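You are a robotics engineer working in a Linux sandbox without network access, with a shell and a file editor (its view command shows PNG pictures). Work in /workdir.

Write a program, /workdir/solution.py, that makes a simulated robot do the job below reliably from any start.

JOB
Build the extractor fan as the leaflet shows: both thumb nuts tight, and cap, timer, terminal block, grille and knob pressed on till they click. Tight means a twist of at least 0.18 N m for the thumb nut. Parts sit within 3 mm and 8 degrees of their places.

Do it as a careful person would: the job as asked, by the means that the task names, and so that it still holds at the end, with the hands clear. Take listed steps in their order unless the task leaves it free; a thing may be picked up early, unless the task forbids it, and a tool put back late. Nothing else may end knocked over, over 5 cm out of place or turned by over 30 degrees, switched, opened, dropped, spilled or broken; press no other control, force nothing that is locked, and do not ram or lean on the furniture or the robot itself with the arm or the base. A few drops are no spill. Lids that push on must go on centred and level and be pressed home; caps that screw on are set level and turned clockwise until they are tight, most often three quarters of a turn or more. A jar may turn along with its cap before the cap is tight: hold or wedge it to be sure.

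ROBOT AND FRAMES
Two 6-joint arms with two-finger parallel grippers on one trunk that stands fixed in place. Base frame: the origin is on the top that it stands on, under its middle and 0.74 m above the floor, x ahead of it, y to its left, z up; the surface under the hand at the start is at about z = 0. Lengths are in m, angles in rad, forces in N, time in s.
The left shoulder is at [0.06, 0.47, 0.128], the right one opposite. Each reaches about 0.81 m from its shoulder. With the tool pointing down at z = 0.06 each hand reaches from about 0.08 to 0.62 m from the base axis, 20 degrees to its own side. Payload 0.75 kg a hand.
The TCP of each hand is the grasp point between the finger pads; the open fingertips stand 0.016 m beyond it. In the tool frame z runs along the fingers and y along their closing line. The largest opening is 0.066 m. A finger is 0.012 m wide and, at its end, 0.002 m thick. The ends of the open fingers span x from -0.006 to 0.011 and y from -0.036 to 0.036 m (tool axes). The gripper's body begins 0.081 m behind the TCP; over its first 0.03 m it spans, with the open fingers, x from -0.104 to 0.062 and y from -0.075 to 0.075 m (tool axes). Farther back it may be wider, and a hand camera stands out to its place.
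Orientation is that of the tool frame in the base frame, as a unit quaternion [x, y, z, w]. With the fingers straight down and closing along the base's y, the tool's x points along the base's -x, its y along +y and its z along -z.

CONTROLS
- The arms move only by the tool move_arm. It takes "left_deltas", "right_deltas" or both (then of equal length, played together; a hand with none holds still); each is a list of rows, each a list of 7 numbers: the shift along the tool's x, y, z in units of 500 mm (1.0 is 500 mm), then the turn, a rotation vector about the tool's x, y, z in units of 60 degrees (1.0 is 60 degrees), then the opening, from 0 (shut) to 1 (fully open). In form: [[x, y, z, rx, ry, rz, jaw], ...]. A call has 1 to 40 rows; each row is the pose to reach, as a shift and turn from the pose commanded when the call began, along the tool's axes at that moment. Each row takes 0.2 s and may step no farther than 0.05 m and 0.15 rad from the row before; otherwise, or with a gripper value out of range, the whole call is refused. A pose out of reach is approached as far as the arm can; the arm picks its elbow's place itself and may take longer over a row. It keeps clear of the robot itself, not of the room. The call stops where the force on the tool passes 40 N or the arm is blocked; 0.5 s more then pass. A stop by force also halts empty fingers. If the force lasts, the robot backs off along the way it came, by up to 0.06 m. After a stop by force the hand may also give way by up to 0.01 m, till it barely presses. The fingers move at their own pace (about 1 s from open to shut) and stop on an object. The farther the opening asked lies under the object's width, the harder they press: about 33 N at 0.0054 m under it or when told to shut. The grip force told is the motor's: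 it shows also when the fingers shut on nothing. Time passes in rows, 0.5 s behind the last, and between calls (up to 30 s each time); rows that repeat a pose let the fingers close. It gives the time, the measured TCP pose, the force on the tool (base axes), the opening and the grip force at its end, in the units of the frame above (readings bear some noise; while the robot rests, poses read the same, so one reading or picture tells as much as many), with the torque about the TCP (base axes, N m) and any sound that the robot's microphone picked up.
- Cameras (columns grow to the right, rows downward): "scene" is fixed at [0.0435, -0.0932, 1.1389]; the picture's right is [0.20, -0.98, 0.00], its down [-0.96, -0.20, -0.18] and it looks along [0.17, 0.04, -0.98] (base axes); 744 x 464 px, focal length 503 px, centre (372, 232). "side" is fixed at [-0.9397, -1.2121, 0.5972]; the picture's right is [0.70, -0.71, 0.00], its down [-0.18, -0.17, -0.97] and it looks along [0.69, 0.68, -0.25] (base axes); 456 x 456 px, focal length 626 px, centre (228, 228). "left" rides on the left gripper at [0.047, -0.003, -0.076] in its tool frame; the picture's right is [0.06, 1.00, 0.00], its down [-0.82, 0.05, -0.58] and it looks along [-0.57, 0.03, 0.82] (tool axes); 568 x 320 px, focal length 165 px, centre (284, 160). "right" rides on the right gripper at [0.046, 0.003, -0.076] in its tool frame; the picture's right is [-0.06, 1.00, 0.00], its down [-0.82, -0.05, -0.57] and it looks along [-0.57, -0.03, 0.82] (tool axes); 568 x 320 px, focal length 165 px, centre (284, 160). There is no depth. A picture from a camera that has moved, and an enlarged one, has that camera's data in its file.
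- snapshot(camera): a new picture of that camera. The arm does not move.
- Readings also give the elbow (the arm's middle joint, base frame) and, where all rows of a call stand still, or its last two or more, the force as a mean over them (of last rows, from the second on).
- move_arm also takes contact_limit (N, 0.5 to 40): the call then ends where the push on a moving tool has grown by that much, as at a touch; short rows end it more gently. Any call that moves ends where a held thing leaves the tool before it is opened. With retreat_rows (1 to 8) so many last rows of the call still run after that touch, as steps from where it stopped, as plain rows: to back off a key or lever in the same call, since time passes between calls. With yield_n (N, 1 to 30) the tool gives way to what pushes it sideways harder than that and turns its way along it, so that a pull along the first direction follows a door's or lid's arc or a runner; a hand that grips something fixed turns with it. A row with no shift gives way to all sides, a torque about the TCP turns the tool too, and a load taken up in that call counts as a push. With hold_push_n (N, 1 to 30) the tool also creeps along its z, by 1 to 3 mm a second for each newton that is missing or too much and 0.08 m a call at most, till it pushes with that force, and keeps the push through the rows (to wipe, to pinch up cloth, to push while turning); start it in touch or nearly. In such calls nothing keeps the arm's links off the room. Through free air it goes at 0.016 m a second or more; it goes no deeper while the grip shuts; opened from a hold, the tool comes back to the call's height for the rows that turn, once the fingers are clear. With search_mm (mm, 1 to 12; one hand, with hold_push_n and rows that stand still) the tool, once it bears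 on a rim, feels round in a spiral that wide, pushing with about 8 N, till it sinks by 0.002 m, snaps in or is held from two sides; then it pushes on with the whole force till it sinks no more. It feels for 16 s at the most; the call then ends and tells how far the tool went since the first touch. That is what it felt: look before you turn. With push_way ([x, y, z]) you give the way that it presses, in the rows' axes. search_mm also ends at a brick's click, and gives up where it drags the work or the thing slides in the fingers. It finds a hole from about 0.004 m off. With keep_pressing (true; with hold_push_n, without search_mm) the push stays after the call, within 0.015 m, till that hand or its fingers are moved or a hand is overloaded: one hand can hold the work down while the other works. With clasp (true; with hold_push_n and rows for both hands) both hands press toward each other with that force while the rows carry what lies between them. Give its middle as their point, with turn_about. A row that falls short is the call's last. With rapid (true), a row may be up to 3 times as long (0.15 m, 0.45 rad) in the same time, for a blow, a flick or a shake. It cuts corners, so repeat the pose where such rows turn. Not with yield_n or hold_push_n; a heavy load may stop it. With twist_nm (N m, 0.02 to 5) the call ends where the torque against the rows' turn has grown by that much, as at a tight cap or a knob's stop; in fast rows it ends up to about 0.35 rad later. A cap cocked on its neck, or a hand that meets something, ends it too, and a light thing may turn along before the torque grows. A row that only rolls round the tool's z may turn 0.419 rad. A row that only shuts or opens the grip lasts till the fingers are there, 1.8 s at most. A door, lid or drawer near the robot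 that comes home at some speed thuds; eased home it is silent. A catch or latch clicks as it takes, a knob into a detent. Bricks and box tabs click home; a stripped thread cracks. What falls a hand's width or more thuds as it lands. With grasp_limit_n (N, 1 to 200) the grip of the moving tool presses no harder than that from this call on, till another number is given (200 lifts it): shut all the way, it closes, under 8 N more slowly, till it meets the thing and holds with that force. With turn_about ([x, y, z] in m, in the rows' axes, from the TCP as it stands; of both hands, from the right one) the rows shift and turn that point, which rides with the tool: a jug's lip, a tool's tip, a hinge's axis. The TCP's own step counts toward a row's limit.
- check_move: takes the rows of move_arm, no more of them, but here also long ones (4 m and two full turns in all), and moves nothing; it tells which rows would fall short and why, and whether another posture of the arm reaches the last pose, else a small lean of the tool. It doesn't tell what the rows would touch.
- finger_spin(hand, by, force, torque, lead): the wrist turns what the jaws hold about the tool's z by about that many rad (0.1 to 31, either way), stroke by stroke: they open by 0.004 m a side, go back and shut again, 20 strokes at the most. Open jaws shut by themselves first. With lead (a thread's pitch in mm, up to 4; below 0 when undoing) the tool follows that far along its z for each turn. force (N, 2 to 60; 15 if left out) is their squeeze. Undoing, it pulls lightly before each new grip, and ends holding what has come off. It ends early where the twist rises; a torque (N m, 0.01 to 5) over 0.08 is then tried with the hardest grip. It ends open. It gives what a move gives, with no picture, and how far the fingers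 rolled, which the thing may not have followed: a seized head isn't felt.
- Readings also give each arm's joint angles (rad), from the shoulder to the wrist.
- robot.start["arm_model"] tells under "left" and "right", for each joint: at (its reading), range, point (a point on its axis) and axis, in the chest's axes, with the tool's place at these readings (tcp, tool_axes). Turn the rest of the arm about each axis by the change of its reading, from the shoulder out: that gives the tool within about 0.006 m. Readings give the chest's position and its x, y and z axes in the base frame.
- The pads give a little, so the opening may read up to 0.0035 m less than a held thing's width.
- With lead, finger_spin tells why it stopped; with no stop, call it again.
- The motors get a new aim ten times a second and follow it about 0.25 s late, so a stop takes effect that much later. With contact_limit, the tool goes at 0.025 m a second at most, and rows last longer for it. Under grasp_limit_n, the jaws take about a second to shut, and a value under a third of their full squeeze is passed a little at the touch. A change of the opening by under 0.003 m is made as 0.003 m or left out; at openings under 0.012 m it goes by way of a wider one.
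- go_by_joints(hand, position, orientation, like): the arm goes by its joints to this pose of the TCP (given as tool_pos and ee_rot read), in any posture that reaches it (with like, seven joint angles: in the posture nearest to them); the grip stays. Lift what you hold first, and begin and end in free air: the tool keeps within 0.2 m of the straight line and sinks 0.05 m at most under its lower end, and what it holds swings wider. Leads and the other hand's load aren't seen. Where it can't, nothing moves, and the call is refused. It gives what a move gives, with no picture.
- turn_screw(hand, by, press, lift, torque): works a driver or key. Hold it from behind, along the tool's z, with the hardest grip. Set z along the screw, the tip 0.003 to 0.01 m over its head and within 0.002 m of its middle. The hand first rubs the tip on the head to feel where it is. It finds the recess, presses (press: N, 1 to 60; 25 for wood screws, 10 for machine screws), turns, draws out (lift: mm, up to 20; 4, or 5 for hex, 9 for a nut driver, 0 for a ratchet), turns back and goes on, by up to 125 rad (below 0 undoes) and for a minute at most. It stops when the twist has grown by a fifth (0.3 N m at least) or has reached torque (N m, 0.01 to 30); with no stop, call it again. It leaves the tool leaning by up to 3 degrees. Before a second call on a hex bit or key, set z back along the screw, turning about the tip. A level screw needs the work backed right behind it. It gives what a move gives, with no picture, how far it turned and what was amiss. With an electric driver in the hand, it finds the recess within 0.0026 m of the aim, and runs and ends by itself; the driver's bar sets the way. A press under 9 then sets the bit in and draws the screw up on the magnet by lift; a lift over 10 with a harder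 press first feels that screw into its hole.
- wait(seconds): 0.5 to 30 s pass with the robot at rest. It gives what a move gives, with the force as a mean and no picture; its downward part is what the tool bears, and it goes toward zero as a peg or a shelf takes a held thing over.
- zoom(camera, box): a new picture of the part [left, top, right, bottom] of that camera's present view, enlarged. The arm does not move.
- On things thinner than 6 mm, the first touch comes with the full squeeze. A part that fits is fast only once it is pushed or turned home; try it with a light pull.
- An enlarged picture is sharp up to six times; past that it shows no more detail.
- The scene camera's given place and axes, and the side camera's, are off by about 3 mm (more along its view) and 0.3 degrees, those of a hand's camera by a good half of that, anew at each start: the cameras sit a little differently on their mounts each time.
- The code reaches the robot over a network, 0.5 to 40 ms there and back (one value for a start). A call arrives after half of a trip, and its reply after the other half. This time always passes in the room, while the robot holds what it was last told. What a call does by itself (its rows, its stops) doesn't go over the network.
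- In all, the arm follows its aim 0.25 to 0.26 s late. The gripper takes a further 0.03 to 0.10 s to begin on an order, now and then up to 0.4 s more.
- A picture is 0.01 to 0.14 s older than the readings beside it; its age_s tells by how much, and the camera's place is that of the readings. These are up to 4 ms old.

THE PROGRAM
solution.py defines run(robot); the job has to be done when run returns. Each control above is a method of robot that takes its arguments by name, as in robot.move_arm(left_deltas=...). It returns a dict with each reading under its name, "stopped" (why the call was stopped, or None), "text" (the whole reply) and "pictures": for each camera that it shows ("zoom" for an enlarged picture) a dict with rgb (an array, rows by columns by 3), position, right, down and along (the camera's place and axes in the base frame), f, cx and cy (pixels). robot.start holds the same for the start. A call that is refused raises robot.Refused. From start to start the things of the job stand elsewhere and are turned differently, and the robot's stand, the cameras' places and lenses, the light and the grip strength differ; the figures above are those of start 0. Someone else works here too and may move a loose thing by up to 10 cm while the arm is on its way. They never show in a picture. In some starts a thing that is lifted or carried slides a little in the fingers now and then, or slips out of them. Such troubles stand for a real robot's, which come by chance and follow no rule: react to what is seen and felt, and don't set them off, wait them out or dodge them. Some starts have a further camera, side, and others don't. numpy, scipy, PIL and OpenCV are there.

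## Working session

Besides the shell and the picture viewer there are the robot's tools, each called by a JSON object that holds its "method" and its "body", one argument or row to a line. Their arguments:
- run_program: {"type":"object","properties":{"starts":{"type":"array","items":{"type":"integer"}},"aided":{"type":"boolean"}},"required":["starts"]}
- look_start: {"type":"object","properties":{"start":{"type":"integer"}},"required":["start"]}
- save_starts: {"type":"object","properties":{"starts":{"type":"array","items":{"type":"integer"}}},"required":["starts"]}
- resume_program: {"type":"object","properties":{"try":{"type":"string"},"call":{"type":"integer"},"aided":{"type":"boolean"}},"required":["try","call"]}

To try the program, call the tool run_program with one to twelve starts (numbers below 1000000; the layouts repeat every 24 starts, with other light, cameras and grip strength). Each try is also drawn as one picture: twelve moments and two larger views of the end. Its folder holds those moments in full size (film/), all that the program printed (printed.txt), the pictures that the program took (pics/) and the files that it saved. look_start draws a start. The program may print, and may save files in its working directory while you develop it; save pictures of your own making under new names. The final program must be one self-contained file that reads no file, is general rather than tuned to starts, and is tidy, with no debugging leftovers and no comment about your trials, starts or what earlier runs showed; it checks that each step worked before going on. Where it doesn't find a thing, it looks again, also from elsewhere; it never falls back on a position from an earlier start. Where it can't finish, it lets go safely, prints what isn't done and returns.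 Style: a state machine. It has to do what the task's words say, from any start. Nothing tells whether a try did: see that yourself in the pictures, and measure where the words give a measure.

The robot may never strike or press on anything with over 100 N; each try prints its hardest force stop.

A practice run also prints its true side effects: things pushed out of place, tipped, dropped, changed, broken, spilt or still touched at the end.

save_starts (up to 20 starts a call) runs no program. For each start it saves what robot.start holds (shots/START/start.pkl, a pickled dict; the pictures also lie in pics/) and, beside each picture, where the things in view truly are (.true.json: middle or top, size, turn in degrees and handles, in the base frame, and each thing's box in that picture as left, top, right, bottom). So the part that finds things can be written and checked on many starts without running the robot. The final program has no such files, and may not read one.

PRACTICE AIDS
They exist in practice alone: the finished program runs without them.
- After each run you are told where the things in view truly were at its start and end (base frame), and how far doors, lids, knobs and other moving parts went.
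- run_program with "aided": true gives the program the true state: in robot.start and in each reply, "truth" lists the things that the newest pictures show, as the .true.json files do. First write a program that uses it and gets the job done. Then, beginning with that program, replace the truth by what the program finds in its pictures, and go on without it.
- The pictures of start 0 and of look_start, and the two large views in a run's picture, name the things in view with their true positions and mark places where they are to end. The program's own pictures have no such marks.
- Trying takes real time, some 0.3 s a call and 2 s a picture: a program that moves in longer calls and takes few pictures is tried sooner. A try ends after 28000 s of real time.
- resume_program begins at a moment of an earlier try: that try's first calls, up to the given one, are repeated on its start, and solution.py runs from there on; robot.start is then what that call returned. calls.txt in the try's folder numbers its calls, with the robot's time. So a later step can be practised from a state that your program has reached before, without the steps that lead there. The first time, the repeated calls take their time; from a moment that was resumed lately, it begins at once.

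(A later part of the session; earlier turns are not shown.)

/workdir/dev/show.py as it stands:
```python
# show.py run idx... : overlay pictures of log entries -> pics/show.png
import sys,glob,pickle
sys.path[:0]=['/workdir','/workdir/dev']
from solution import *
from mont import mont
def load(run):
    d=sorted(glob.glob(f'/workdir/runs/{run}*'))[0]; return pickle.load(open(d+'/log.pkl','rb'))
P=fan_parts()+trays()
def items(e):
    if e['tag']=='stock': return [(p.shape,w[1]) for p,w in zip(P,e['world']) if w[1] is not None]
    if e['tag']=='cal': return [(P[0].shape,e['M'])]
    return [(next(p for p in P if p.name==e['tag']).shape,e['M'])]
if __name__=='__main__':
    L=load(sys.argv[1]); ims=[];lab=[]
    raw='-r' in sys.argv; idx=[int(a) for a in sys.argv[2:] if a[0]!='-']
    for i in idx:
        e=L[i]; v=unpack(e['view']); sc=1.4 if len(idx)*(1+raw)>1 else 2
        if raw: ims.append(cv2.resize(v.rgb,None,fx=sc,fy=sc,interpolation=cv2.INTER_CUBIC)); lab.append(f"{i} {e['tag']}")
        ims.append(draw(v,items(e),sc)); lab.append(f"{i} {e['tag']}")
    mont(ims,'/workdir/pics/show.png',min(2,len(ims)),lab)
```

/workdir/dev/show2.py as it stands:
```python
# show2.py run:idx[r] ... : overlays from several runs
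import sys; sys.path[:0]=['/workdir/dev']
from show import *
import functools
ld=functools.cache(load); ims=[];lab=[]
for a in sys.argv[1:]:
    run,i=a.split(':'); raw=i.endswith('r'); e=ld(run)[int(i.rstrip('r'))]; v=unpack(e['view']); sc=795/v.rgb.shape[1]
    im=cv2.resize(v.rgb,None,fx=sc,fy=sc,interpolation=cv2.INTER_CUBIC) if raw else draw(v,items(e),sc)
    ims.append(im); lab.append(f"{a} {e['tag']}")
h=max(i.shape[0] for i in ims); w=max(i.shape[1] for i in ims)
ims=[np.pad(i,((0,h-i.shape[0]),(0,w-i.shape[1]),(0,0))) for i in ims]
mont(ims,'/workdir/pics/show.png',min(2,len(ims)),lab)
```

{"method": "run_program", "body": {
  "starts": [77,78,79,80,81,82,83,84,86,87,88,89],
  "aided": true
}}

```text
start 77: the program ran to its end; ended at 1434 s after 877 calls; force stops 0; side effects: none; picture: runs/042_start77/film.png
truly, at the start (base frame, m): fan back plate middle [0.29, 0.1, 0.04], turned -26.0 degrees; fan motor middle [0.439, 0.29, 0.03], turned -87.0 degrees; impeller middle [0.416, 0.423, 0.014], turned -87.0 degrees; capacitor middle [0.285, 0.274, 0.023], turned -87.0 degrees; fan hood middle [0.4, -0.175, 0.047], turned -90.0 degrees; filter pad middle [0.258, -0.24, 0.013], turned -90.0 degrees; spinner cap middle [0.382, 0.338, 0.011], turned -87.0 degrees; timer module middle [0.36, 0.277, 0.02], turned -87.0 degrees; terminal block middle [0.196, 0.296, 0.008], turned 95.0 degrees; thumb nut middle [0.24, -0.149, 0.012], turned 41.0 degrees; thumb nut middle [0.16, -0.101, 0.008], turned 24.0 degrees; round grille middle [0.292, 0.425, 0.022], turned -87.0 degrees; timer knob middle [0.313, 0.332, 0.011], turned -116.0 degrees; purple face cloth middle [0.347, -0.433, 0.018], its own corners [[0.353, -0.424, 0.003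], [0.462, -0.379, 0.003], [0.301, -0.505, 0.003], [0.203, -0.389, 0.004]], 34% lying open; bathroom cleaner spray middle [0.437, -0.722, 0.25], turned -8.0 degrees; sanitiser spray middle [0.308, -0.731, 0.25], turned -5.0 degrees
truly, at the end (base frame, m): fan back plate middle [0.282, 0.104, 0.04], turned -179.0 degrees; fan motor middle [0.306, 0.105, 0.031], turned -112.0 degrees; impeller middle [0.305, 0.105, 0.039], turned -136.0 degrees; capacitor middle [0.216, 0.104, 0.024], turned -112.0 degrees; fan hood middle [0.282, 0.103, 0.047], turned -179.0 degrees; filter pad middle [0.305, 0.104, 0.075], turned -29.0 degrees; spinner cap middle [0.306, 0.105, 0.055], turned -118.0 degrees; timer module middle [0.217, 0.06, 0.021], turned -178.0 degrees; terminal block middle [0.215, 0.136, 0.019], turned -179.0 degrees; thumb nut middle [0.365, 0.043, 0.074], turned -82.0 degrees; thumb nut middle [0.198, 0.164, 0.074], turned -88.0 degrees; round grille middle [0.306, 0.104, 0.085], turned -134.0 degrees; timer knob middle [0.23, 0.066, 0.089], turned -148.0 degrees; purple face cloth middle [0.347, -0.433, 0.018], its own corners [[0.353, -0.424, 0.003], [0.462, -0.379, 0.003], [0.301, -0.505, 0.003], [0.203, -0.389, 0.004]], 34% lying open; green parts tray middle [0.361, 0.362, 0.006], turned -87.0 degrees; bathroom cleaner spray middle [0.437, -0.722, 0.25], turned -8.0 degrees
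 left: []

start 78: the program ran to its end; ended at 1486 s after 901 calls; force stops 0; side effects: none; picture: runs/042_start78/film.png
truly, at the start (base frame, m): fan back plate middle [0.357, 0.142, 0.04], turned 19.0 degrees; fan motor middle [0.42, 0.33, 0.03], turned -90.0 degrees; impeller middle [0.418, 0.48, 0.014], turned -125.0 degrees; capacitor middle [0.265, 0.32, 0.023], turned -90.0 degrees; fan hood middle [0.408, -0.116, 0.047], turned -87.0 degrees; filter pad middle [0.27, -0.19, 0.013], turned -87.0 degrees; spinner cap middle [0.364, 0.353, 0.011], turned 0.0 degrees; timer module middle [0.313, 0.334, 0.017], turned -18.0 degrees; terminal block middle [0.169, 0.376, 0.008], turned 24.0 degrees; thumb nut middle [0.187, -0.153, 0.008], turned -41.0 degrees; thumb nut middle [0.165, -0.038, 0.008], turned -161.0 degrees; round grille middle [0.279, 0.471, 0.022], turned -90.0 degrees; timer knob middle [0.315, 0.385, 0.011], turned -90.0 degrees; bathroom cleaner spray middle [0.437, -0.672, 0.25], turned -8.0 degrees; purple face cloth middle [0.347, -0.383, 0.018], its own corners [[0.353, -0.374, 0.003], [0.462, -0.329, 0.003], [0.301, -0.455, 0.003], [0.203, -0.339, 0.004]], 34% lying open; sanitiser spray middle [0.308, -0.681, 0.25], turned -5.0 degrees
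truly, at the end (base frame, m): fan back plate middle [0.267, 0.118, 0.04], turned -179.0 degrees; fan motor middle [0.291, 0.119, 0.031], turned -123.0 degrees; impeller middle [0.291, 0.119, 0.039], turned 149.0 degrees; capacitor middle [0.201, 0.118, 0.024], turned -124.0 degrees; fan hood middle [0.267, 0.117, 0.047], turned -179.0 degrees; filter pad middle [0.29, 0.118, 0.075], turned -28.0 degrees; spinner cap middle [0.291, 0.119, 0.055], turned -43.0 degrees; timer module middle [0.202, 0.073, 0.021], turned -179.0 degrees; terminal block middle [0.201, 0.149, 0.019], turned -179.0 degrees; thumb nut middle [0.351, 0.058, 0.074], turned -168.0 degrees; thumb nut middle [0.184, 0.178, 0.074], turned 91.0 degrees; round grille middle [0.291, 0.118, 0.085], turned -148.0 degrees; timer knob middle [0.216, 0.08, 0.089], turned -150.0 degrees; purple face cloth middle [0.347, -0.383, 0.018], its own corners [[0.353, -0.374, 0.003], [0.462, -0.329, 0.003], [0.301, -0.455, 0.003], [0.203, -0.339, 0.004]], 34% lying open; sanitiser spray middle [0.308, -0.681, 0.25], turned -5.0 degrees; bathroom cleaner spray middle [0.437, -0.672, 0.25], turned -8.0 degrees
impeller: the impeller is not where it was
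 left: []

start 79: the program ran to its end; ended at 2055 s after 1098 calls; force stops 0; side effects: none; picture: runs/042_start79/film.png
truly, at the start (base frame, m): fan back plate middle [0.316, 0.084, 0.04], turned 19.0 degrees; fan motor middle [0.42, 0.288, 0.03], turned -96.0 degrees; impeller middle [0.418, 0.423, 0.014], turned -96.0 degrees; capacitor middle [0.177, 0.279, 0.019], turned -172.0 degrees; fan hood middle [0.4, -0.175, 0.047], turned -90.0 degrees; filter pad middle [0.258, -0.248, 0.013], turned -27.0 degrees; spinner cap middle [0.371, 0.344, 0.011], turned -96.0 degrees; timer module middle [0.336, 0.301, 0.017], turned -26.0 degrees; terminal block middle [0.268, 0.278, 0.012], turned 11.0 degrees; thumb nut middle [0.156, -0.122, 0.008], turned 166.0 degrees; thumb nut middle [0.169, -0.068, 0.008], turned 145.0 degrees; round grille middle [0.296, 0.445, 0.022], turned -96.0 degrees; timer knob middle [0.304, 0.369, 0.011], turned 168.0 degrees; purple face cloth middle [0.347, -0.433, 0.018], its own corners [[0.353, -0.424, 0.003], [0.462, -0.379, 0.003], [0.301, -0.505, 0.003], [0.203, -0.389, 0.004]], 34% lying open; bathroom cleaner spray middle [0.437, -0.722, 0.25], turned -8.0 degrees; sanitiser spray middle [0.308, -0.731, 0.25], turned -5.0 degrees
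truly, at the end (base frame, m): fan back plate middle [0.276, 0.099, 0.04], turned -179.0 degrees; fan motor middle [0.3, 0.1, 0.031], turned -122.0 degrees; impeller middle [0.3, 0.1, 0.039], turned -153.0 degrees; capacitor middle [0.21, 0.1, 0.024], turned 178.0 degrees; fan hood middle [0.275, 0.098, 0.047], turned -179.0 degrees; filter pad middle [0.14, -0.032, 0.028], turned 117.0 degrees; spinner cap middle [0.3, 0.1, 0.055], turned -138.0 degrees; timer module middle [0.211, 0.055, 0.021], turned 1.0 degrees; terminal block middle [0.21, 0.131, 0.019], turned -179.0 degrees; thumb nut middle [0.359, 0.038, 0.074], turned 97.0 degrees; thumb nut middle [0.193, 0.16, 0.074], turned -22.0 degrees; round grille middle [0.296, 0.445, 0.022], turned -96.0 degrees; timer knob middle [0.304, 0.369, 0.011], turned 168.0 degrees; purple face cloth middle [0.347, -0.433, 0.018], its own corners [[0.353, -0.424, 0.003], [0.462, -0.379, 0.003], [0.301, -0.505, 0.003], [0.203, -0.389, 0.004]], 34% lying open; green parts tray middle [0.354, 0.371, 0.006], turned -96.0 degrees; bathroom cleaner spray middle [0.437, -0.722, 0.25], turned -8.0 degrees
truly, parts that move: brown carton back bottom flap turns from 90 (shut) to 0 (open) degrees: 0 at the start, 0 to 0 on the way, 0 at the end
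ing left the tool; the commanded pose is now the measured one
filter pad: the fingers did not close on it
filter pad: it is not in sight
filter pad: it is not where it was seen
filter pad: it is not where it was seen
filter pad: it is not in sight
filter pad: it is not in sight
filter pad: it is not in sight
filter pad: it is not in sight
filter pad: it is not in sight
filter pad: it is not in sight
filter pad: it is not where it was seen
filter pad: it is not in sight
filter pad: it is not where it was seen
filter pad: it is not where it was seen
filter pad: it is not in sight
filter pad: it is not where it was seen
filter pad: it is not where it was seen
Not done: filter pad, knob, grille
 left: ['filter pad', 'knob', 'grille']

start 80: the program ran to its end; ended at 1567 s after 928 calls; force stops 0; side effects: none; picture: runs/042_start80/film.png
truly, at the start (base frame, m): fan back plate middle [0.384, 0.124, 0.04], turned 0.0 degrees; fan motor middle [0.425, 0.335, 0.03], turned -89.0 degrees; impeller middle [0.406, 0.467, 0.014], turned -89.0 degrees; capacitor middle [0.18, 0.315, 0.019], turned -164.0 degrees; fan hood middle [0.409, -0.132, 0.047], turned -90.0 degrees; filter pad middle [0.267, -0.197, 0.013], turned -90.0 degrees; spinner cap middle [0.369, 0.384, 0.011], turned -89.0 degrees; timer module middle [0.345, 0.323, 0.02], turned -89.0 degrees; terminal block middle [0.244, 0.378, 0.012], turned 24.0 degrees; thumb nut middle [0.184, -0.084, 0.008], turned -37.0 degrees; thumb nut middle [0.253, -0.061, 0.012], turned -141.0 degrees; round grille middle [0.282, 0.473, 0.022], turned -89.0 degrees; timer knob middle [0.319, 0.388, 0.011], turned -89.0 degrees; bathroom cleaner spray middle [0.437, -0.672, 0.25], turned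 -8.0 degrees; purple face cloth middle [0.347, -0.383, 0.018], its own corners [[0.353, -0.374, 0.003], [0.462, -0.329, 0.003], [0.301, -0.455, 0.003], [0.203, -0.339, 0.004]], 34% lying open; sanitiser spray middle [0.308, -0.681, 0.25], turned -5.0 degrees
truly, at the end (base frame, m): fan back plate middle [0.272, 0.098, 0.04], turned -180.0 degrees; fan motor middle [0.296, 0.098, 0.031], turned -124.0 degrees; impeller middle [0.296, 0.099, 0.039], turned -150.0 degrees; capacitor middle [0.206, 0.1, 0.024], turned -177.0 degrees; fan hood middle [0.271, 0.097, 0.047], turned -180.0 degrees; filter pad middle [0.295, 0.097, 0.075], turned -31.0 degrees; spinner cap middle [0.296, 0.098, 0.055], turned -130.0 degrees; timer module middle [0.206, 0.055, 0.021], turned -180.0 degrees; terminal block middle [0.206, 0.13, 0.019], turned -180.0 degrees; thumb nut middle [0.19, 0.159, 0.074], turned -124.0 degrees; thumb nut middle [0.354, 0.036, 0.074], turned 40.0 degrees; round grille middle [0.295, 0.097, 0.085], turned -138.0 degrees; timer knob middle [0.219, 0.061, 0.089], turned -145.0 degrees; purple face cloth middle [0.347, -0.383, 0.018], its own corners [[0.353, -0.374, 0.003], [0.462, -0.329, 0.003], [0.301, -0.455, 0.003], [0.203, -0.339, 0.004]], 34% lying open; bathroom cleaner spray middle [0.437, -0.672, 0.25], turned -8.0 degrees; sanitiser spray middle [0.308, -0.681, 0.25], turned -5.0 degrees
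back plate: stopped in row 8 (left hand): the held thing left the tool; the commanded pose is now the measured one
 left: []

start 81: the program ran to its end; ended at 1507 s after 918 calls; force stops 0; side effects: none; picture: runs/042_start81/film.png
truly, at the start (base frame, m): fan back plate middle [0.383, 0.076, 0.04], turned 10.0 degrees; fan motor middle [0.42, 0.28, 0.03], turned -90.0 degrees; impeller middle [0.403, 0.413, 0.014], turned -90.0 degrees; capacitor middle [0.174, 0.319, 0.019], turned 111.0 degrees; fan hood middle [0.401, -0.186, 0.047], turned -95.0 degrees; filter pad middle [0.254, -0.238, 0.013], turned -95.0 degrees; spinner cap middle [0.435, 0.332, 0.011], turned 126.0 degrees; timer module middle [0.325, 0.322, 0.017], turned -62.0 degrees; terminal block middle [0.279, 0.329, 0.012], turned 56.0 degrees; thumb nut middle [0.269, -0.089, 0.012], turned -95.0 degrees; thumb nut middle [0.191, -0.164, 0.008], turned 121.0 degrees; round grille middle [0.279, 0.421, 0.022], turned -90.0 degrees; timer knob middle [0.195, 0.402, 0.007], turned -105.0 degrees; purple face cloth middle [0.347, -0.433, 0.018], its own corners [[0.353, -0.424, 0.003], [0.462, -0.379, 0.003], [0.301, -0.505, 0.003], [0.203, -0.389, 0.004]], 34% lying open; bathroom cleaner spray middle [0.437, -0.722, 0.25], turned -8.0 degrees; sanitiser spray middle [0.308, -0.731, 0.25], turned -5.0 degrees
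truly, at the end (base frame, m): fan back plate middle [0.267, 0.095, 0.04], turned -180.0 degrees; fan motor middle [0.29, 0.096, 0.031], turned -116.0 degrees; impeller middle [0.29, 0.096, 0.039], turned -133.0 degrees; capacitor middle [0.2, 0.097, 0.024], turned 84.0 degrees; fan hood middle [0.266, 0.095, 0.047], turned -180.0 degrees; filter pad middle [0.291, 0.095, 0.075], turned -30.0 degrees; spinner cap middle [0.29, 0.096, 0.055], turned 82.0 degrees; timer module middle [0.201, 0.052, 0.021], turned -180.0 degrees; terminal block middle [0.2, 0.128, 0.019], turned -180.0 degrees; thumb nut middle [0.184, 0.157, 0.074], turned 179.0 degrees; thumb nut middle [0.349, 0.034, 0.074], turned 91.0 degrees; round grille middle [0.29, 0.095, 0.085], turned -134.0 degrees; timer knob middle [0.214, 0.059, 0.089], turned -165.0 degrees; purple face cloth middle [0.347, -0.433, 0.018], its own corners [[0.353, -0.424, 0.003], [0.462, -0.379, 0.003], [0.301, -0.505, 0.003], [0.203, -0.389, 0.004]], 34% lying open; green parts tray middle [0.345, 0.355, 0.006], turned -90.0 degrees; sanitiser spray middle [0.308, -0.731, 0.25], turned -5.0 degrees
 left: []

start 82: the program ran to its end; ended at 1572 s after 926 calls; force stops 0; side effects: none; picture: runs/042_start82/film.png
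truly, at the start (base frame, m): fan back plate middle [0.269, 0.092, 0.04], turned -101.0 degrees; fan motor middle [0.421, 0.284, 0.03], turned -95.0 degrees; impeller middle [0.421, 0.434, 0.014], turned 77.0 degrees; capacitor middle [0.172, 0.326, 0.019], turned -65.0 degrees; fan hood middle [0.4, -0.175, 0.047], turned -90.0 degrees; filter pad middle [0.258, -0.24, 0.013], turned -90.0 degrees; spinner cap middle [0.371, 0.339, 0.011], turned -95.0 degrees; timer module middle [0.341, 0.281, 0.02], turned -95.0 degrees; terminal block middle [0.177, 0.367, 0.008], turned 1.0 degrees; thumb nut middle [0.162, -0.066, 0.008], turned -1.0 degrees; thumb nut middle [0.178, -0.213, 0.008], turned 178.0 degrees; round grille middle [0.294, 0.437, 0.022], turned -95.0 degrees; timer knob middle [0.322, 0.348, 0.011], turned -95.0 degrees; purple face cloth middle [0.347, -0.433, 0.018], its own corners [[0.353, -0.424, 0.003], [0.462, -0.379, 0.003], [0.301, -0.505, 0.003], [0.203, -0.389, 0.004]], 34% lying open; bathroom cleaner spray middle [0.437, -0.722, 0.25], turned -8.0 degrees; sanitiser spray middle [0.308, -0.731, 0.25], turned -5.0 degrees
truly, at the end (base frame, m): fan back plate middle [0.276, 0.097, 0.04], turned -179.0 degrees; fan motor middle [0.3, 0.098, 0.031], turned -129.0 degrees; impeller middle [0.299, 0.098, 0.039], turned 16.0 degrees; capacitor middle [0.21, 0.099, 0.024], turned -79.0 degrees; fan hood middle [0.275, 0.097, 0.047], turned -179.0 degrees; filter pad middle [0.3, 0.097, 0.075], turned -33.0 degrees; spinner cap middle [0.3, 0.098, 0.055], turned -122.0 degrees; timer module middle [0.21, 0.053, 0.021], turned -179.0 degrees; terminal block middle [0.21, 0.129, 0.019], turned -179.0 degrees; thumb nut middle [0.193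, 0.158, 0.074], turned -116.0 degrees; thumb nut middle [0.359, 0.036, 0.074], turned 125.0 degrees; round grille middle [0.299, 0.097, 0.085], turned -134.0 degrees; timer knob middle [0.224, 0.06, 0.089], turned -136.0 degrees; purple face cloth middle [0.347, -0.433, 0.018], its own corners [[0.353, -0.424, 0.003], [0.462, -0.379, 0.003], [0.301, -0.505, 0.003], [0.203, -0.389, 0.004]], 34% lying open; green parts tray middle [0.353, 0.365, 0.006], turned -95.0 degrees; bathroom cleaner spray middle [0.437, -0.722, 0.25], turned -8.0 degrees
grille: stopped in row 18 (left hand): the held thing left the tool; the commanded pose is now the measured one
grille: it is not where it was seen
grille: it is not where it was seen
grille: it is not where it was seen
grille: it is not where it was seen
grille: it is not where it was seen
grille: it is not where it was seen
 left: []

start 83: the program ran to its end; ended at 1518 s after 901 calls; force stops 0; side effects: none; picture: runs/042_start83/film.png
truly, at the start (base frame, m): fan back plate middle [0.277, 0.097, 0.04], turned 152.0 degrees; fan motor middle [0.432, 0.306, 0.03], turned 129.0 degrees; impeller middle [0.414, 0.419, 0.014], turned -86.0 degrees; capacitor middle [0.172, 0.343, 0.019], turned 73.0 degrees; fan hood middle [0.408, -0.182, 0.047], turned -92.0 degrees; filter pad middle [0.263, -0.242, 0.013], turned -92.0 degrees; spinner cap middle [0.396, 0.249, 0.011], turned -22.0 degrees; timer module middle [0.34, 0.27, 0.02], turned -90.0 degrees; terminal block middle [0.175, 0.292, 0.008], turned -167.0 degrees; thumb nut middle [0.16, -0.098, 0.008], turned -164.0 degrees; thumb nut middle [0.241, -0.14, 0.012], turned 136.0 degrees; round grille middle [0.279, 0.421, 0.022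], turned -90.0 degrees; timer knob middle [0.323, 0.328, 0.011], turned 85.0 degrees; purple face cloth middle [0.347, -0.433, 0.018], its own corners [[0.353, -0.424, 0.003], [0.462, -0.379, 0.003], [0.301, -0.505, 0.003], [0.203, -0.389, 0.004]], 34% lying open; bathroom cleaner spray middle [0.437, -0.722, 0.25], turned -8.0 degrees; sanitiser spray middle [0.308, -0.731, 0.25], turned -5.0 degrees
truly, at the end (base frame, m): fan back plate middle [0.271, 0.103, 0.04], turned 179.0 degrees; fan motor middle [0.295, 0.103, 0.031], turned 101.0 degrees; impeller middle [0.295, 0.103, 0.039], turned -152.0 degrees; capacitor middle [0.205, 0.106, 0.024], turned 44.0 degrees; fan hood middle [0.271, 0.102, 0.047], turned 179.0 degrees; filter pad middle [0.295, 0.102, 0.075], turned -26.0 degrees; spinner cap middle [0.295, 0.103, 0.055], turned -125.0 degrees; timer module middle [0.205, 0.061, 0.021], turned 179.0 degrees; terminal block middle [0.206, 0.137, 0.019], turned 179.0 degrees; thumb nut middle [0.191, 0.166, 0.074], turned 104.0 degrees; thumb nut middle [0.352, 0.039, 0.074], turned -2.0 degrees; round grille middle [0.295, 0.101, 0.085], turned -133.0 degrees; timer knob middle [0.218, 0.067, 0.089], turned 43.0 degrees; purple face cloth middle [0.347, -0.433, 0.018], its own corners [[0.353, -0.424, 0.003], [0.462, -0.379, 0.003], [0.301, -0.505, 0.003], [0.203, -0.389, 0.004]], 34% lying open; green parts tray middle [0.345, 0.355, 0.006], turned -90.0 degrees; bathroom cleaner spray middle [0.437, -0.722, 0.25], turned -8.0 degrees
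cap: it is not where it was seen
 left: []

start 84: the program ran to its end; ended at 1522 s after 909 calls; force stops 0; side effects: none; picture: runs/042_start84/film.png
truly, at the start (base frame, m): fan back plate middle [0.402, 0.086, 0.04], turned -88.0 degrees; fan motor middle [0.416, 0.322, 0.03], turned 89.0 degrees; impeller middle [0.403, 0.428, 0.014], turned -89.0 degrees; capacitor middle [0.282, 0.351, 0.023], turned -87.0 degrees; fan hood middle [0.4, -0.175, 0.047], turned -90.0 degrees; filter pad middle [0.258, -0.24, 0.013], turned -90.0 degrees; spinner cap middle [0.365, 0.33, 0.011], turned -90.0 degrees; timer module middle [0.318, 0.259, 0.017], turned -64.0 degrees; terminal block middle [0.196, 0.357, 0.008], turned 77.0 degrees; thumb nut middle [0.167, -0.093, 0.008], turned -117.0 degrees; thumb nut middle [0.162, -0.206, 0.008], turned 20.0 degrees; round grille middle [0.279, 0.421, 0.022], turned -90.0 degrees; timer knob middle [0.188, 0.491, 0.007], turned 106.0 degrees; purple face cloth middle [0.347, -0.433, 0.018], its own corners [[0.353, -0.424, 0.003], [0.462, -0.379, 0.003], [0.301, -0.505, 0.003], [0.203, -0.389, 0.004]], 34% lying open; bathroom cleaner spray middle [0.437, -0.722, 0.25], turned -8.0 degrees; sanitiser spray middle [0.308, -0.731, 0.25], turned -5.0 degrees
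truly, at the end (base frame, m): fan back plate middle [0.28, 0.099, 0.04], turned 180.0 degrees; fan motor middle [0.303, 0.099, 0.031], turned 56.0 degrees; impeller middle [0.303, 0.1, 0.039], turned -134.0 degrees; capacitor middle [0.213, 0.101, 0.024], turned -134.0 degrees; fan hood middle [0.279, 0.098, 0.047], turned 180.0 degrees; filter pad middle [0.303, 0.099, 0.075], turned -33.0 degrees; spinner cap middle [0.303, 0.099, 0.055], turned -119.0 degrees; timer module middle [0.213, 0.056, 0.021], turned 0.0 degrees; terminal block middle [0.214, 0.132, 0.019], turned 180.0 degrees; thumb nut middle [0.198, 0.161, 0.074], turned 138.0 degrees; thumb nut middle [0.361, 0.037, 0.074], turned 174.0 degrees; round grille middle [0.303, 0.098, 0.085], turned -135.0 degrees; timer knob middle [0.227, 0.063, 0.089], turned 29.0 degrees; purple face cloth middle [0.347, -0.433, 0.018], its own corners [[0.353, -0.424, 0.003], [0.462, -0.379, 0.003], [0.301, -0.505, 0.003], [0.203, -0.389, 0.004]], 34% lying open; green parts tray middle [0.345, 0.355, 0.006], turned -90.0 degrees; bathroom cleaner spray middle [0.437, -0.722, 0.25], turned -8.0 degrees
 left: []

start 86: the program ran to its end; ended at 1458 s after 892 calls; force stops 0; side effects: none; picture: runs/042_start86/film.png
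truly, at the start (base frame, m): fan back plate middle [0.299, 0.087, 0.04], turned 94.0 degrees; fan motor middle [0.431, 0.288, 0.03], turned -89.0 degrees; impeller middle [0.412, 0.421, 0.014], turned -89.0 degrees; capacitor middle [0.276, 0.277, 0.023], turned -89.0 degrees; fan hood middle [0.408, -0.173, 0.047], turned -89.0 degrees; filter pad middle [0.268, -0.241, 0.013], turned -89.0 degrees; spinner cap middle [0.426, 0.348, 0.011], turned 171.0 degrees; timer module middle [0.351, 0.278, 0.02], turned -89.0 degrees; terminal block middle [0.26, 0.316, 0.012], turned 42.0 degrees; thumb nut middle [0.296, -0.082, 0.012], turned -84.0 degrees; thumb nut middle [0.187, -0.067, 0.008], turned 102.0 degrees; round grille middle [0.288, 0.428, 0.022], turned -89.0 degrees; timer knob middle [0.32, 0.355, 0.011], turned 90.0 degrees; purple face cloth middle [0.347, -0.433, 0.018], its own corners [[0.353, -0.424, 0.003], [0.462, -0.379, 0.003], [0.301, -0.505, 0.003], [0.203, -0.389, 0.004]], 34% lying open; bathroom cleaner spray middle [0.437, -0.722, 0.25], turned -8.0 degrees; sanitiser spray middle [0.308, -0.731, 0.25], turned -5.0 degrees
truly, at the end (base frame, m): fan back plate middle [0.281, 0.107, 0.04], turned -180.0 degrees; fan motor middle [0.305, 0.108, 0.031], turned -116.0 degrees; impeller middle [0.305, 0.108, 0.039], turned -133.0 degrees; capacitor middle [0.215, 0.109, 0.024], turned -112.0 degrees; fan hood middle [0.281, 0.107, 0.047], turned -180.0 degrees; filter pad middle [0.305, 0.106, 0.075], turned -35.0 degrees; spinner cap middle [0.305, 0.108, 0.055], turned 133.0 degrees; timer module middle [0.215, 0.064, 0.021], turned -180.0 degrees; terminal block middle [0.215, 0.14, 0.019], turned -180.0 degrees; thumb nut middle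 [0.363, 0.046, 0.074], turned -170.0 degrees; thumb nut middle [0.199, 0.169, 0.074], turned 66.0 degrees; round grille middle [0.305, 0.107, 0.085], turned -139.0 degrees; timer knob middle [0.23, 0.07, 0.089], turned 57.0 degrees; purple face cloth middle [0.347, -0.433, 0.018], its own corners [[0.353, -0.424, 0.003], [0.462, -0.379, 0.003], [0.301, -0.505, 0.003], [0.203, -0.389, 0.004]], 34% lying open; green parts tray middle [0.355, 0.363, 0.006], turned -89.0 degrees; bathroom cleaner spray middle [0.437, -0.722, 0.25], turned -8.0 degrees
 left: []

start 87: the program ran to its end; ended at 1536 s after 936 calls; force stops 0; side effects: none; picture: runs/042_start87/film.png
truly, at the start (base frame, m): fan back plate middle [0.412, 0.098, 0.04], turned -86.0 degrees; fan motor middle [0.42, 0.28, 0.03], turned -90.0 degrees; impeller middle [0.403, 0.413, 0.014], turned -90.0 degrees; capacitor middle [0.265, 0.27, 0.023], turned -90.0 degrees; fan hood middle [0.4, -0.175, 0.047], turned -90.0 degrees; filter pad middle [0.258, -0.24, 0.013], turned -90.0 degrees; spinner cap middle [0.365, 0.33, 0.011], turned -90.0 degrees; timer module middle [0.34, 0.27, 0.02], turned -90.0 degrees; terminal block middle [0.179, 0.278, 0.008], turned 136.0 degrees; thumb nut middle [0.166, -0.21, 0.008], turned 49.0 degrees; thumb nut middle [0.165, -0.076, 0.008], turned -7.0 degrees; round grille middle [0.287, 0.387, 0.022], turned -45.0 degrees; timer knob middle [0.307, 0.491, 0.007], turned 58.0 degrees; purple face cloth middle [0.347, -0.433, 0.018], its own corners [[0.353, -0.424, 0.003], [0.462, -0.379, 0.003], [0.301, -0.505, 0.003], [0.203, -0.389, 0.004]], 34% lying open; bathroom cleaner spray middle [0.437, -0.722, 0.25], turned -8.0 degrees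; sanitiser spray middle [0.308, -0.731, 0.25], turned -5.0 degrees
truly, at the end (base frame, m): fan back plate middle [0.28, 0.11, 0.04], turned -179.0 degrees; fan motor middle [0.303, 0.111, 0.031], turned -125.0 degrees; impeller middle [0.303, 0.111, 0.039], turned -139.0 degrees; capacitor middle [0.214, 0.111, 0.024], turned -115.0 degrees; fan hood middle [0.279, 0.11, 0.047], turned -179.0 degrees; filter pad middle [0.303, 0.109, 0.075], turned -48.0 degrees; timer module middle [0.214, 0.066, 0.021], turned -179.0 degrees; terminal block middle [0.213, 0.142, 0.019], turned -179.0 degrees; thumb nut middle [0.363, 0.05, 0.074], turned 30.0 degrees; thumb nut middle [0.197, 0.171, 0.074], turned -120.0 degrees; round grille middle [0.303, 0.11, 0.085], turned -94.0 degrees; timer knob middle [0.228, 0.073, 0.089], turned 77.0 degrees; purple face cloth middle [0.347, -0.433, 0.018], its own corners [[0.353, -0.424, 0.003], [0.462, -0.379, 0.003], [0.301, -0.505, 0.003], [0.203, -0.389, 0.004]], 34% lying open; green parts tray middle [0.345, 0.355, 0.006], turned -90.0 degrees; bathroom cleaner spray middle [0.437, -0.722, 0.25], turned -8.0 degrees; sanitiser spray middle [0.308, -0.731, 0.25], turned -5.0 degrees
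truly, parts that move: brown carton back bottom flap turns from 90 (shut) to 0 (open) degrees: 0 at the start, 0 to 0 on the way, 0 at the end
thumb nut: the thumb nut is not where it was
 left: []

start 88: the program ran to its end; ended at 1554 s after 936 calls; force stops 0; side effects: none; picture: runs/042_start88/film.png
truly, at the start (base frame, m): fan back plate middle [0.383, 0.075, 0.04], turned 170.0 degrees; fan motor middle [0.42, 0.28, 0.03], turned -90.0 degrees; impeller middle [0.403, 0.413, 0.014], turned -90.0 degrees; capacitor middle [0.181, 0.283, 0.019], turned 151.0 degrees; fan hood middle [0.4, -0.175, 0.047], turned -90.0 degrees; filter pad middle [0.258, -0.24, 0.013], turned -90.0 degrees; spinner cap middle [0.375, 0.337, 0.011], turned 167.0 degrees; timer module middle [0.331, 0.259, 0.017], turned -60.0 degrees; terminal block middle [0.243, 0.329, 0.012], turned -86.0 degrees; thumb nut middle [0.165, -0.148, 0.008], turned 122.0 degrees; thumb nut middle [0.156, -0.209, 0.008], turned -17.0 degrees; round grille middle [0.279, 0.421, 0.022], turned -90.0 degrees; timer knob middle [0.199, 0.382, 0.007], turned 129.0 degrees; purple face cloth middle [0.347, -0.433, 0.018], its own corners [[0.353, -0.424, 0.003], [0.462, -0.379, 0.003], [0.301, -0.505, 0.003], [0.203, -0.389, 0.004]], 34% lying open; bathroom cleaner spray middle [0.437, -0.722, 0.25], turned -8.0 degrees; green parts tray middle [0.345, 0.355, 0.006], turned -90.0 degrees
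truly, at the end (base frame, m): fan back plate middle [0.271, 0.103, 0.04], turned -180.0 degrees; fan motor middle [0.295, 0.103, 0.031], turned -124.0 degrees; impeller middle [0.295, 0.103, 0.039], turned -150.0 degrees; capacitor middle [0.205, 0.105, 0.024], turned 151.0 degrees; fan hood middle [0.271, 0.102, 0.047], turned -180.0 degrees; filter pad middle [0.295, 0.103, 0.075], turned -47.0 degrees; spinner cap middle [0.295, 0.103, 0.055], turned 121.0 degrees; timer module middle [0.205, 0.06, 0.021], turned -179.0 degrees; terminal block middle [0.205, 0.136, 0.019], turned 180.0 degrees; thumb nut middle [0.353, 0.041, 0.074], turned 86.0 degrees; thumb nut middle [0.189, 0.165, 0.074], turned -90.0 degrees; round grille middle [0.295, 0.102, 0.085], turned -120.0 degrees; timer knob middle [0.219, 0.066, 0.089], turned 99.0 degrees; purple face cloth middle [0.347, -0.433, 0.018], its own corners [[0.353, -0.424, 0.003], [0.462, -0.379, 0.003], [0.301, -0.505, 0.003], [0.203, -0.389, 0.004]], 34% lying open; green parts tray middle [0.345, 0.355, 0.006], turned -90.0 degrees; bathroom cleaner spray middle [0.437, -0.722, 0.25], turned -8.0 degrees
 left: []

start 89: the program ran to its end; ended at 1556 s after 921 calls; force stops 0; side effects: none; picture: runs/042_start89/film.png
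truly, at the start (base frame, m): fan back plate middle [0.34, 0.087, 0.04], turned -95.0 degrees; fan motor middle [0.42, 0.28, 0.03], turned -90.0 degrees; impeller middle [0.403, 0.413, 0.014], turned -90.0 degrees; capacitor middle [0.259, 0.258, 0.023], turned -60.0 degrees; fan hood middle [0.41, -0.166, 0.047], turned -86.0 degrees; filter pad middle [0.273, -0.241, 0.013], turned -86.0 degrees; spinner cap middle [0.394, 0.336, 0.011], turned 175.0 degrees; timer module middle [0.324, 0.263, 0.017], turned -79.0 degrees; terminal block middle [0.195, 0.336, 0.008], turned -97.0 degrees; thumb nut middle [0.277, -0.124, 0.012], turned -163.0 degrees; thumb nut middle [0.176, -0.126, 0.008], turned -84.0 degrees; round grille middle [0.286, 0.412, 0.022], turned 88.0 degrees; timer knob middle [0.315, 0.335, 0.011], turned -90.0 degrees; purple face cloth middle [0.347, -0.433, 0.018], its own corners [[0.353, -0.424, 0.003], [0.462, -0.379, 0.003], [0.301, -0.505, 0.003], [0.203, -0.389, 0.004]], 34% lying open; bathroom cleaner spray middle [0.437, -0.722, 0.25], turned -8.0 degrees; sanitiser spray middle [0.308, -0.731, 0.25], turned -5.0 degrees
truly, at the end (base frame, m): fan back plate middle [0.279, 0.099, 0.04], turned 179.0 degrees; fan motor middle [0.302, 0.099, 0.031], turned -115.0 degrees; impeller middle [0.302, 0.099, 0.039], turned -139.0 degrees; capacitor middle [0.213, 0.102, 0.024], turned -80.0 degrees; fan hood middle [0.278, 0.099, 0.047], turned 179.0 degrees; filter pad middle [0.301, 0.098, 0.075], turned -36.0 degrees; spinner cap middle [0.302, 0.099, 0.055], turned 147.0 degrees; timer module middle [0.212, 0.057, 0.021], turned 180.0 degrees; terminal block middle [0.213, 0.133, 0.019], turned 180.0 degrees; thumb nut middle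 [0.36, 0.036, 0.074], turned 153.0 degrees; thumb nut middle [0.197, 0.162, 0.074], turned 128.0 degrees; round grille middle [0.302, 0.098, 0.085], turned 40.0 degrees; timer knob middle [0.226, 0.063, 0.089], turned -124.0 degrees; purple face cloth middle [0.347, -0.433, 0.018], its own corners [[0.353, -0.424, 0.003], [0.462, -0.379, 0.003], [0.301, -0.505, 0.003], [0.203, -0.389, 0.004]], 34% lying open; green parts tray middle [0.345, 0.355, 0.006], turned -90.0 degrees; bathroom cleaner spray middle [0.437, -0.722, 0.25], turned -8.0 degrees
 left: []
```

```bash
cd /workdir; grep -n -A42 "survey filter pad" runs/042_start79/trace.txt | head -60 | cut -c1-170; echo; grep -n -A62 "survey grille" runs/042_start82/trace.txt | head -75 | cut -c1-170; grep -n -B8 -A14 "held thing left" runs/042_start80/trace.txt | cut -c1-150
```

```text
353:[739] survey filter pad t=1280
354-    stock 168 [('thumb nut', None), ('thumb nut', None)]
355-[744] inspect filter pad t=1296
356-    rec 169 filter pad 1 [('0.62', 'c0.99', [-0.0, 0.0, 1.0])] [-0.7 -1.4 -0.7]
357-[746] plan filter pad t=1300
358-[746] pick filter pad t=1300
359-    see 170 filter pad 0.57 0.57 [ 0.3 -0.4  0.7  0.1 -0.1  0.2]
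360-    settle 1.1 1.8 0.9 [ 0.2  0.8  0.5  0.2 -0.2  0.2]
361-    grip 0.0518 4.1
362-    ! 754 ['stopped in row 5 (right hand): the held thing left the tool; the commanded pose is now the measured one']
363-filter pad: stopped in row 5 (right hand): the held thing left the tool; the commanded pose is now the measured one
364-[754] recover filter pad t=1315
365:[757] survey filter pad t=1319
366-    regain [-0.2 12.8  3.2 -0.5  2.3 -1.5]
367-    stock 171 [('thumb nut', None), ('thumb nut', None)]
368-[761] inspect filter pad t=1326
369-    rec 172 filter pad 1 [('0.64', 'c0.99', [0.0, 0.0, 1.0])] [ 0.1 -1.1 -0.3]
370-[763] plan filter pad t=1330
371-[763] pick filter pad t=1330
372-    see 173 filter pad 0.58 0.58 [-0.2 -0.1  0.6 -0.  -0.1  0.2]
373-    settle 1.3 0.3 [ 0.3 -0.  -0.1  0.   0.   0.2]
374-    grip 0.0506 4.1
375-    load 174 filter pad 0.71 (0.75) [ 0.5 -1.1 -0.3  0.1  0.3  1.8]
376-[771] relay filter pad t=1347
377-    load 175 filter pad 0.80 (0.80) [ 0.1  0.7 -0.1  0.   0.1  2. ]
378-    load 176 filter pad 0.74 (0.75) [-0.1 -0.4 -0.2  0.   0.   2.1]
379-    settle 1.3 1.6 [ 0.   1.6  0.3  0.  -0.1 -0. ]
380-    push 2.3 1.5 [ 0.2 -0.2 -2.5  0.3  0.  -0. ]  [0.9, 5.4, 6.9]
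381-[782] inspect filter pad t=1363
382-    rec 177 filter pad 1 [('0.92', 'c0.89', [-0.0, -0.0, 1.0])] [-0.2  0.9  0.6]
383-[787] plan filter pad t=1376
384-[787] pick filter pad t=1376
385-    see 178 filter pad 0.90 [-0.1  0.2 -0.2 -0.  -0.   0.1]
386-    settle 3.4 0.4 [ 0.4  0.1  0.3 -0.4  0.  -0.4]
387-    grip 0.0131 5.6
388-filter pad: the fingers did not close on it
389-[793] recover filter pad t=1388
390:[795] survey filter pad t=1391
391-    stock 179 [('thumb nut', None), ('thumb nut', None), ('filter pad', None)]
392-[798] sweep filter pad t=1399
393-    find 180 filter pad False
394-    find 181 filter pad False
395-    find 182 filter pad False
396-    find 183 filter pad False
397-    find 184 filter pad False
398-    find 185 filter pad False
399-    find 186 filter pad False
400-filter pad: it is not in sight
401-[813] recover filter pad t=1428
402:[813] survey filter pad t=1428
403-    stock 187 [('thumb nut', None), ('thumb nut', None), ('filter pad', None)]
404-[816] sweep filter pad t=1435
405-    find 188 filter pad False
406-    find 189 filter pad False
407-    find 190 filter pad False
408-    find 191 filter pad [123.3 -49.9   9. ]
409-[824] inspect filter pad t=1450
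410-    rec 192 filter pad 1 [('0.15', 'c0.75', [0.0, 0.0, 1.0])] [ 8.3  8.9 -0.3]
411-filter pad: it is not where it was seen
412-[828] recover filter pad t=1462

404:[817] survey grille t=1371
405-    stock 190 [('thumb nut', None), ('thumb nut', None)]
406-[819] inspect grille t=1376
407-    rec 191 grille 1 [('0.93', 'c0.96', [-0.0, -0.0, 1.0])] [-2.1 -0.2  1. ]
408-[821] plan grille t=1378
409-[821] pick grille t=1378
410-    see 192 grille 0.85 [ 0.3 -0.2 -0.2 -0.   0.   0. ]
411-    settle 0.5 0.4 [ 0.  -0.4  0.6 -0.1 -0.  -0. ]
412-    grip 0.0265 32.5
413-    load 193 grille 0.90 (0.90) [-0.  -0.3  0.3 -0.  -0.  -0. ]
414-[829] mount grille t=1388
415-    ! 830 ['stopped in row 18 (left hand): the held thing left the tool; the commanded pose is now the measured one']
416-grille: stopped in row 18 (left hand): the held thing left the tool; the commanded pose is now the measured one
417-[830] recover grille t=1393
418:[833] survey grille t=1397
419-    regain [ 0.2 -0.2  0.3 -0.  -0.1  0.2]
420-    stock 194 [('thumb nut', None), ('thumb nut', None), ('grille', None)]
421-[837] sweep grille t=1403
422-    find 195 grille False
423-    find 196 grille [198.2  37.4  85. ]
424-[841] inspect grille t=1410
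425-    rec 197 grille 1 [('0.13', 'c0.92', [0.0, -0.0, 1.0])] [ 7.5 10.   9.8]
426-grille: it is not where it was seen
427-[843] recover grille t=1413
428:[843] survey grille t=1413
429-    stock 198 [('thumb nut', None), ('thumb nut', None), ('grille', None)]
430-[845] sweep grille t=1419
431-    find 199 grille False
432-    find 200 grille [383.4  21.6  17.8]
433-[849] inspect grille t=1425
434-    rec 201 grille 1 [('0.03', 'c0.20', [-0.0, 0.0, 1.0])] [-15.   -2.1  -1.3]
435-grille: it is not where it was seen
436-[852] recover grille t=1434
437:[852] survey grille t=1434
438-    stock 202 [('thumb nut', None), ('thumb nut', None), ('grille', None)]
439-[855] sweep grille t=1440
440-    find 203 grille False
441-    find 204 grille [373.2  37.8  51.4]
442-[859] inspect grille t=1447
443-    rec 205 grille 1 [('0.05', 'c0.73', [0.0, 0.0, 1.0])] [-11.1  10.3  -0.2]
444-grille: it is not where it was seen
445-[861] recover grille t=1451
446:[861] survey grille t=1451
447-    stock 206 [('thumb nut', None), ('thumb nut', None), ('grille', None)]
448-[863] sweep grille t=1457
449-    find 207 grille False
450-    find 208 grille [284.1  97.3 101.1]
451-[867] inspect grille t=1463
452-    rec 209 grille 1 [('0.29', 'c0.32', [-0.1, -0.0, 1.0])] [ 13.7   1.2 -17.9]
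453-grille: it is not where it was seen
454-[869] recover grille t=1466
455:[869] survey grille t=1466
456-    stock 210 [('thumb nut', None), ('thumb nut', None), ('grille', None)]
457-[871] sweep grille t=1471
458-    find 211 grille [213.4 231.2  17.8]
459-[873] inspect grille t=1477
460-    rec 212 grille 1 [('0.06', 'c0.19', [-0.0, 0.0, 1.0])] [10.7  1.4  7.3]
461-grille: it is not where it was seen
462-[876] recover grille t=1486
463:[876] survey grille t=1486
464-    stock 213 [('thumb nut', None), ('thumb nut', None), ('grille', None)]
465-[878] sweep grille t=1490
466-    find 214 grille [246.7  52.7  85. ]
467-[880] inspect grille t=1495
468-    rec 215 grille 1 [('0.11', 'c0.87', [-0.0, 0.0, 1.0])] [ 3.5  8.4 -2.1]
469-grille: it is not where it was seen
470-[884] recover grille t=1507
471:[884] survey grille t=1507
472-    stock 216 [('thumb nut', None), ('thumb nut', None), ('grille', None)]
473-[887] sweep grille t=1514
474-    find 217 grille False
475-    find 218 grille False
476-    find 219 grille [303.7 111.7 101.1]
477-[893] inspect grille t=1526
478-    rec 220 grille 1 [('0.57', 'c0.31', [0.0, -0.0, 1.0])] [-7.   4.8 -5.2]
5-    cal [1.  0.7 0.7 0.5 1.  0.6 0.6 0.7] [ 1.1 -5.   0.   0.  -0.  -0. ]
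6-[21] survey back plate t=57
7-    stock 9 []
8-[22] place_plate back plate t=57
9-    see 10 back plate 0.84 [ 0.1 -0.1  0.  -0.  -0.   0. ]
10-    settle 0.6 0.3 [-0.   0.3  0.4 -0.  -0.1  0.2]
11-    grip 0.0026 32.9
12-    load 11 back plate 0.88 (0.88) [-0.3 -0.1  0.2  0.3 -0.  -0.2]
13:    ! 32 ['stopped in row 8 (left hand): the held thing left the tool; the commanded pose is now the measured one']
14:back plate: stopped in row 8 (left hand): the held thing left the tool; the commanded pose is now the measured one
15-[32] recover back plate t=80
16-[35] survey back plate t=84
17-    regain [-1.8 12.6 10.  -1.  -3.7  2.4]
18-    stock 12 []
19-[40] place_plate back plate t=93
20-    see 13 back plate 0.84 [ 0.5  0.4 -0.2  0.  -0.  -0. ]
21-    settle 0.9 1.3 1.3 0.9 [-0.9 -0.1 -1.   0.   0.3  0.3]
22-    grip 0.0026 33.5
23-    load 14 back plate 0.87 (0.87) [ 0.2  0.5  0.   0.1 -0.1 -0.3]
24-    load 15 back plate 0.84 (0.84) [-0.   0.4  4.9  0.1  0.  -0. ]
25-    settle 0.5 0.9 [-0.5 -0.8  1.  -0.   0.1  0.1]
26-    push 2.9 1.5 [ 0.  -0.3 -0.3 -0.2  0.   0. ]  [1.0, -2.1, 13.4]
27-    see 16 back plate 0.81 [-0.1 -0.2 -0.2  0.   0.   0.2]
28-back plate: in place
```

```bash
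cd /workdir; python dev/show2.py 042_start79:177 042_start79:178 042_start79:179 042_start79:192 042_start82:194 042_start82:220;  grep -n -A22 "rec 220" runs/042_start82/trace.txt | cut -c1-150; sed -n '786,797p' runs/042_start79/calls.txt | cut -c1-220
```

```text
478:    rec 220 grille 1 [('0.57', 'c0.31', [0.0, -0.0, 1.0])] [-7.   4.8 -5.2]
479-[896] plan grille t=1536
480-[896] pick grille t=1536
481-    see 221 grille 0.47 0.47 [ 0.3 -0.5 -2.9 -0.  -0.   0.1]
482-    settle 0.9 0.6 [-0.5 -0.2  1.6  0.   0.1 -0.1]
483-    grip 0.0277 32.5
484-    load 222 grille 0.54 (0.56) [-1.3 -3.4  0.2  0.1 -0.1 -0. ]
485-[904] mount grille t=1545
486-    load 223 grille 0.52 (0.51) [ 0.2  0.4  0.5  0.  -0.   0. ]
487-    see 224 hood 0.87 [0.9 0.7 0.1 0.  0.  0. ]
488-    see 225 hood 0.77 [ 0.1 -0.2 -0.   0.   0.1  0.1]
489-    load 226 grille 0.57 (0.59) [ 0.  -0.1 -0.2  0.1 -0.  -0. ]
490-    settle 1.8 2.2 1.6 0.5 [ 0.3 -0.3 -1.2  0.  -0.   0. ]
491-    push 4.8 2 [-0.8  0.9 -5.9  0.   0.2 -0. ] [-0.6  0.6  2.5] [0.1, -0.3, 3.6]
492-    push 2.5 2 [-0.7 -0.6 -2.1 -0.2 -0.1 -0.4] [-1.3 -0.1  0.3] [-2.1, 0.8, 6.4]
493-    push 0.0 4 [ 0.  -0.4 -0.9  0.1  0.1 -0. ] [-1.3 -0.4 -0.6] [0.9, -4.2, 12.0]
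494-    push 0.0 4 [-0.2 -0.1 -0.8 -0.1  0.  -0.1] [-1.6 -0.6 -1.4] [1.5, -3.9, 14.4]
495-    push 0.0 4 [-0.1  0.1 -0.3 -0.   0.  -0. ] [-1.7 -0.5 -1.7] [4.2, -6.7, 20.0]
496-    ! 920 ['heard: snap']
497-    push 0.0 4 [-0.  -0.8 -1.1 -0.2 -0.1 -0.1] [-1.6 -1.5 -2.8] [4.9, -8.3, 24.9]
498-[923] check grille t=1567
499-    see 227 hood 0.77 [-0.2  0.2  0.2  0.   0.1  0. ]
500-    see 228 grille 0.82 [ 0.4  1.5  3.1  0.6 -0.7 -0. ]
786 1376.8 s move_arm
787 1376.8 s zoom
788 1380.1 s move_arm
789 1380.1 s zoom
790 1381.7 s move_arm
791 1383.3 s move_arm
792 1384.4 s move_arm
793 1388.6 s move_arm
794 1389.5 s move_arm
795 1391.7 s move_arm
796 1396.7 s move_arm
797 1399.2 s move_arm
```

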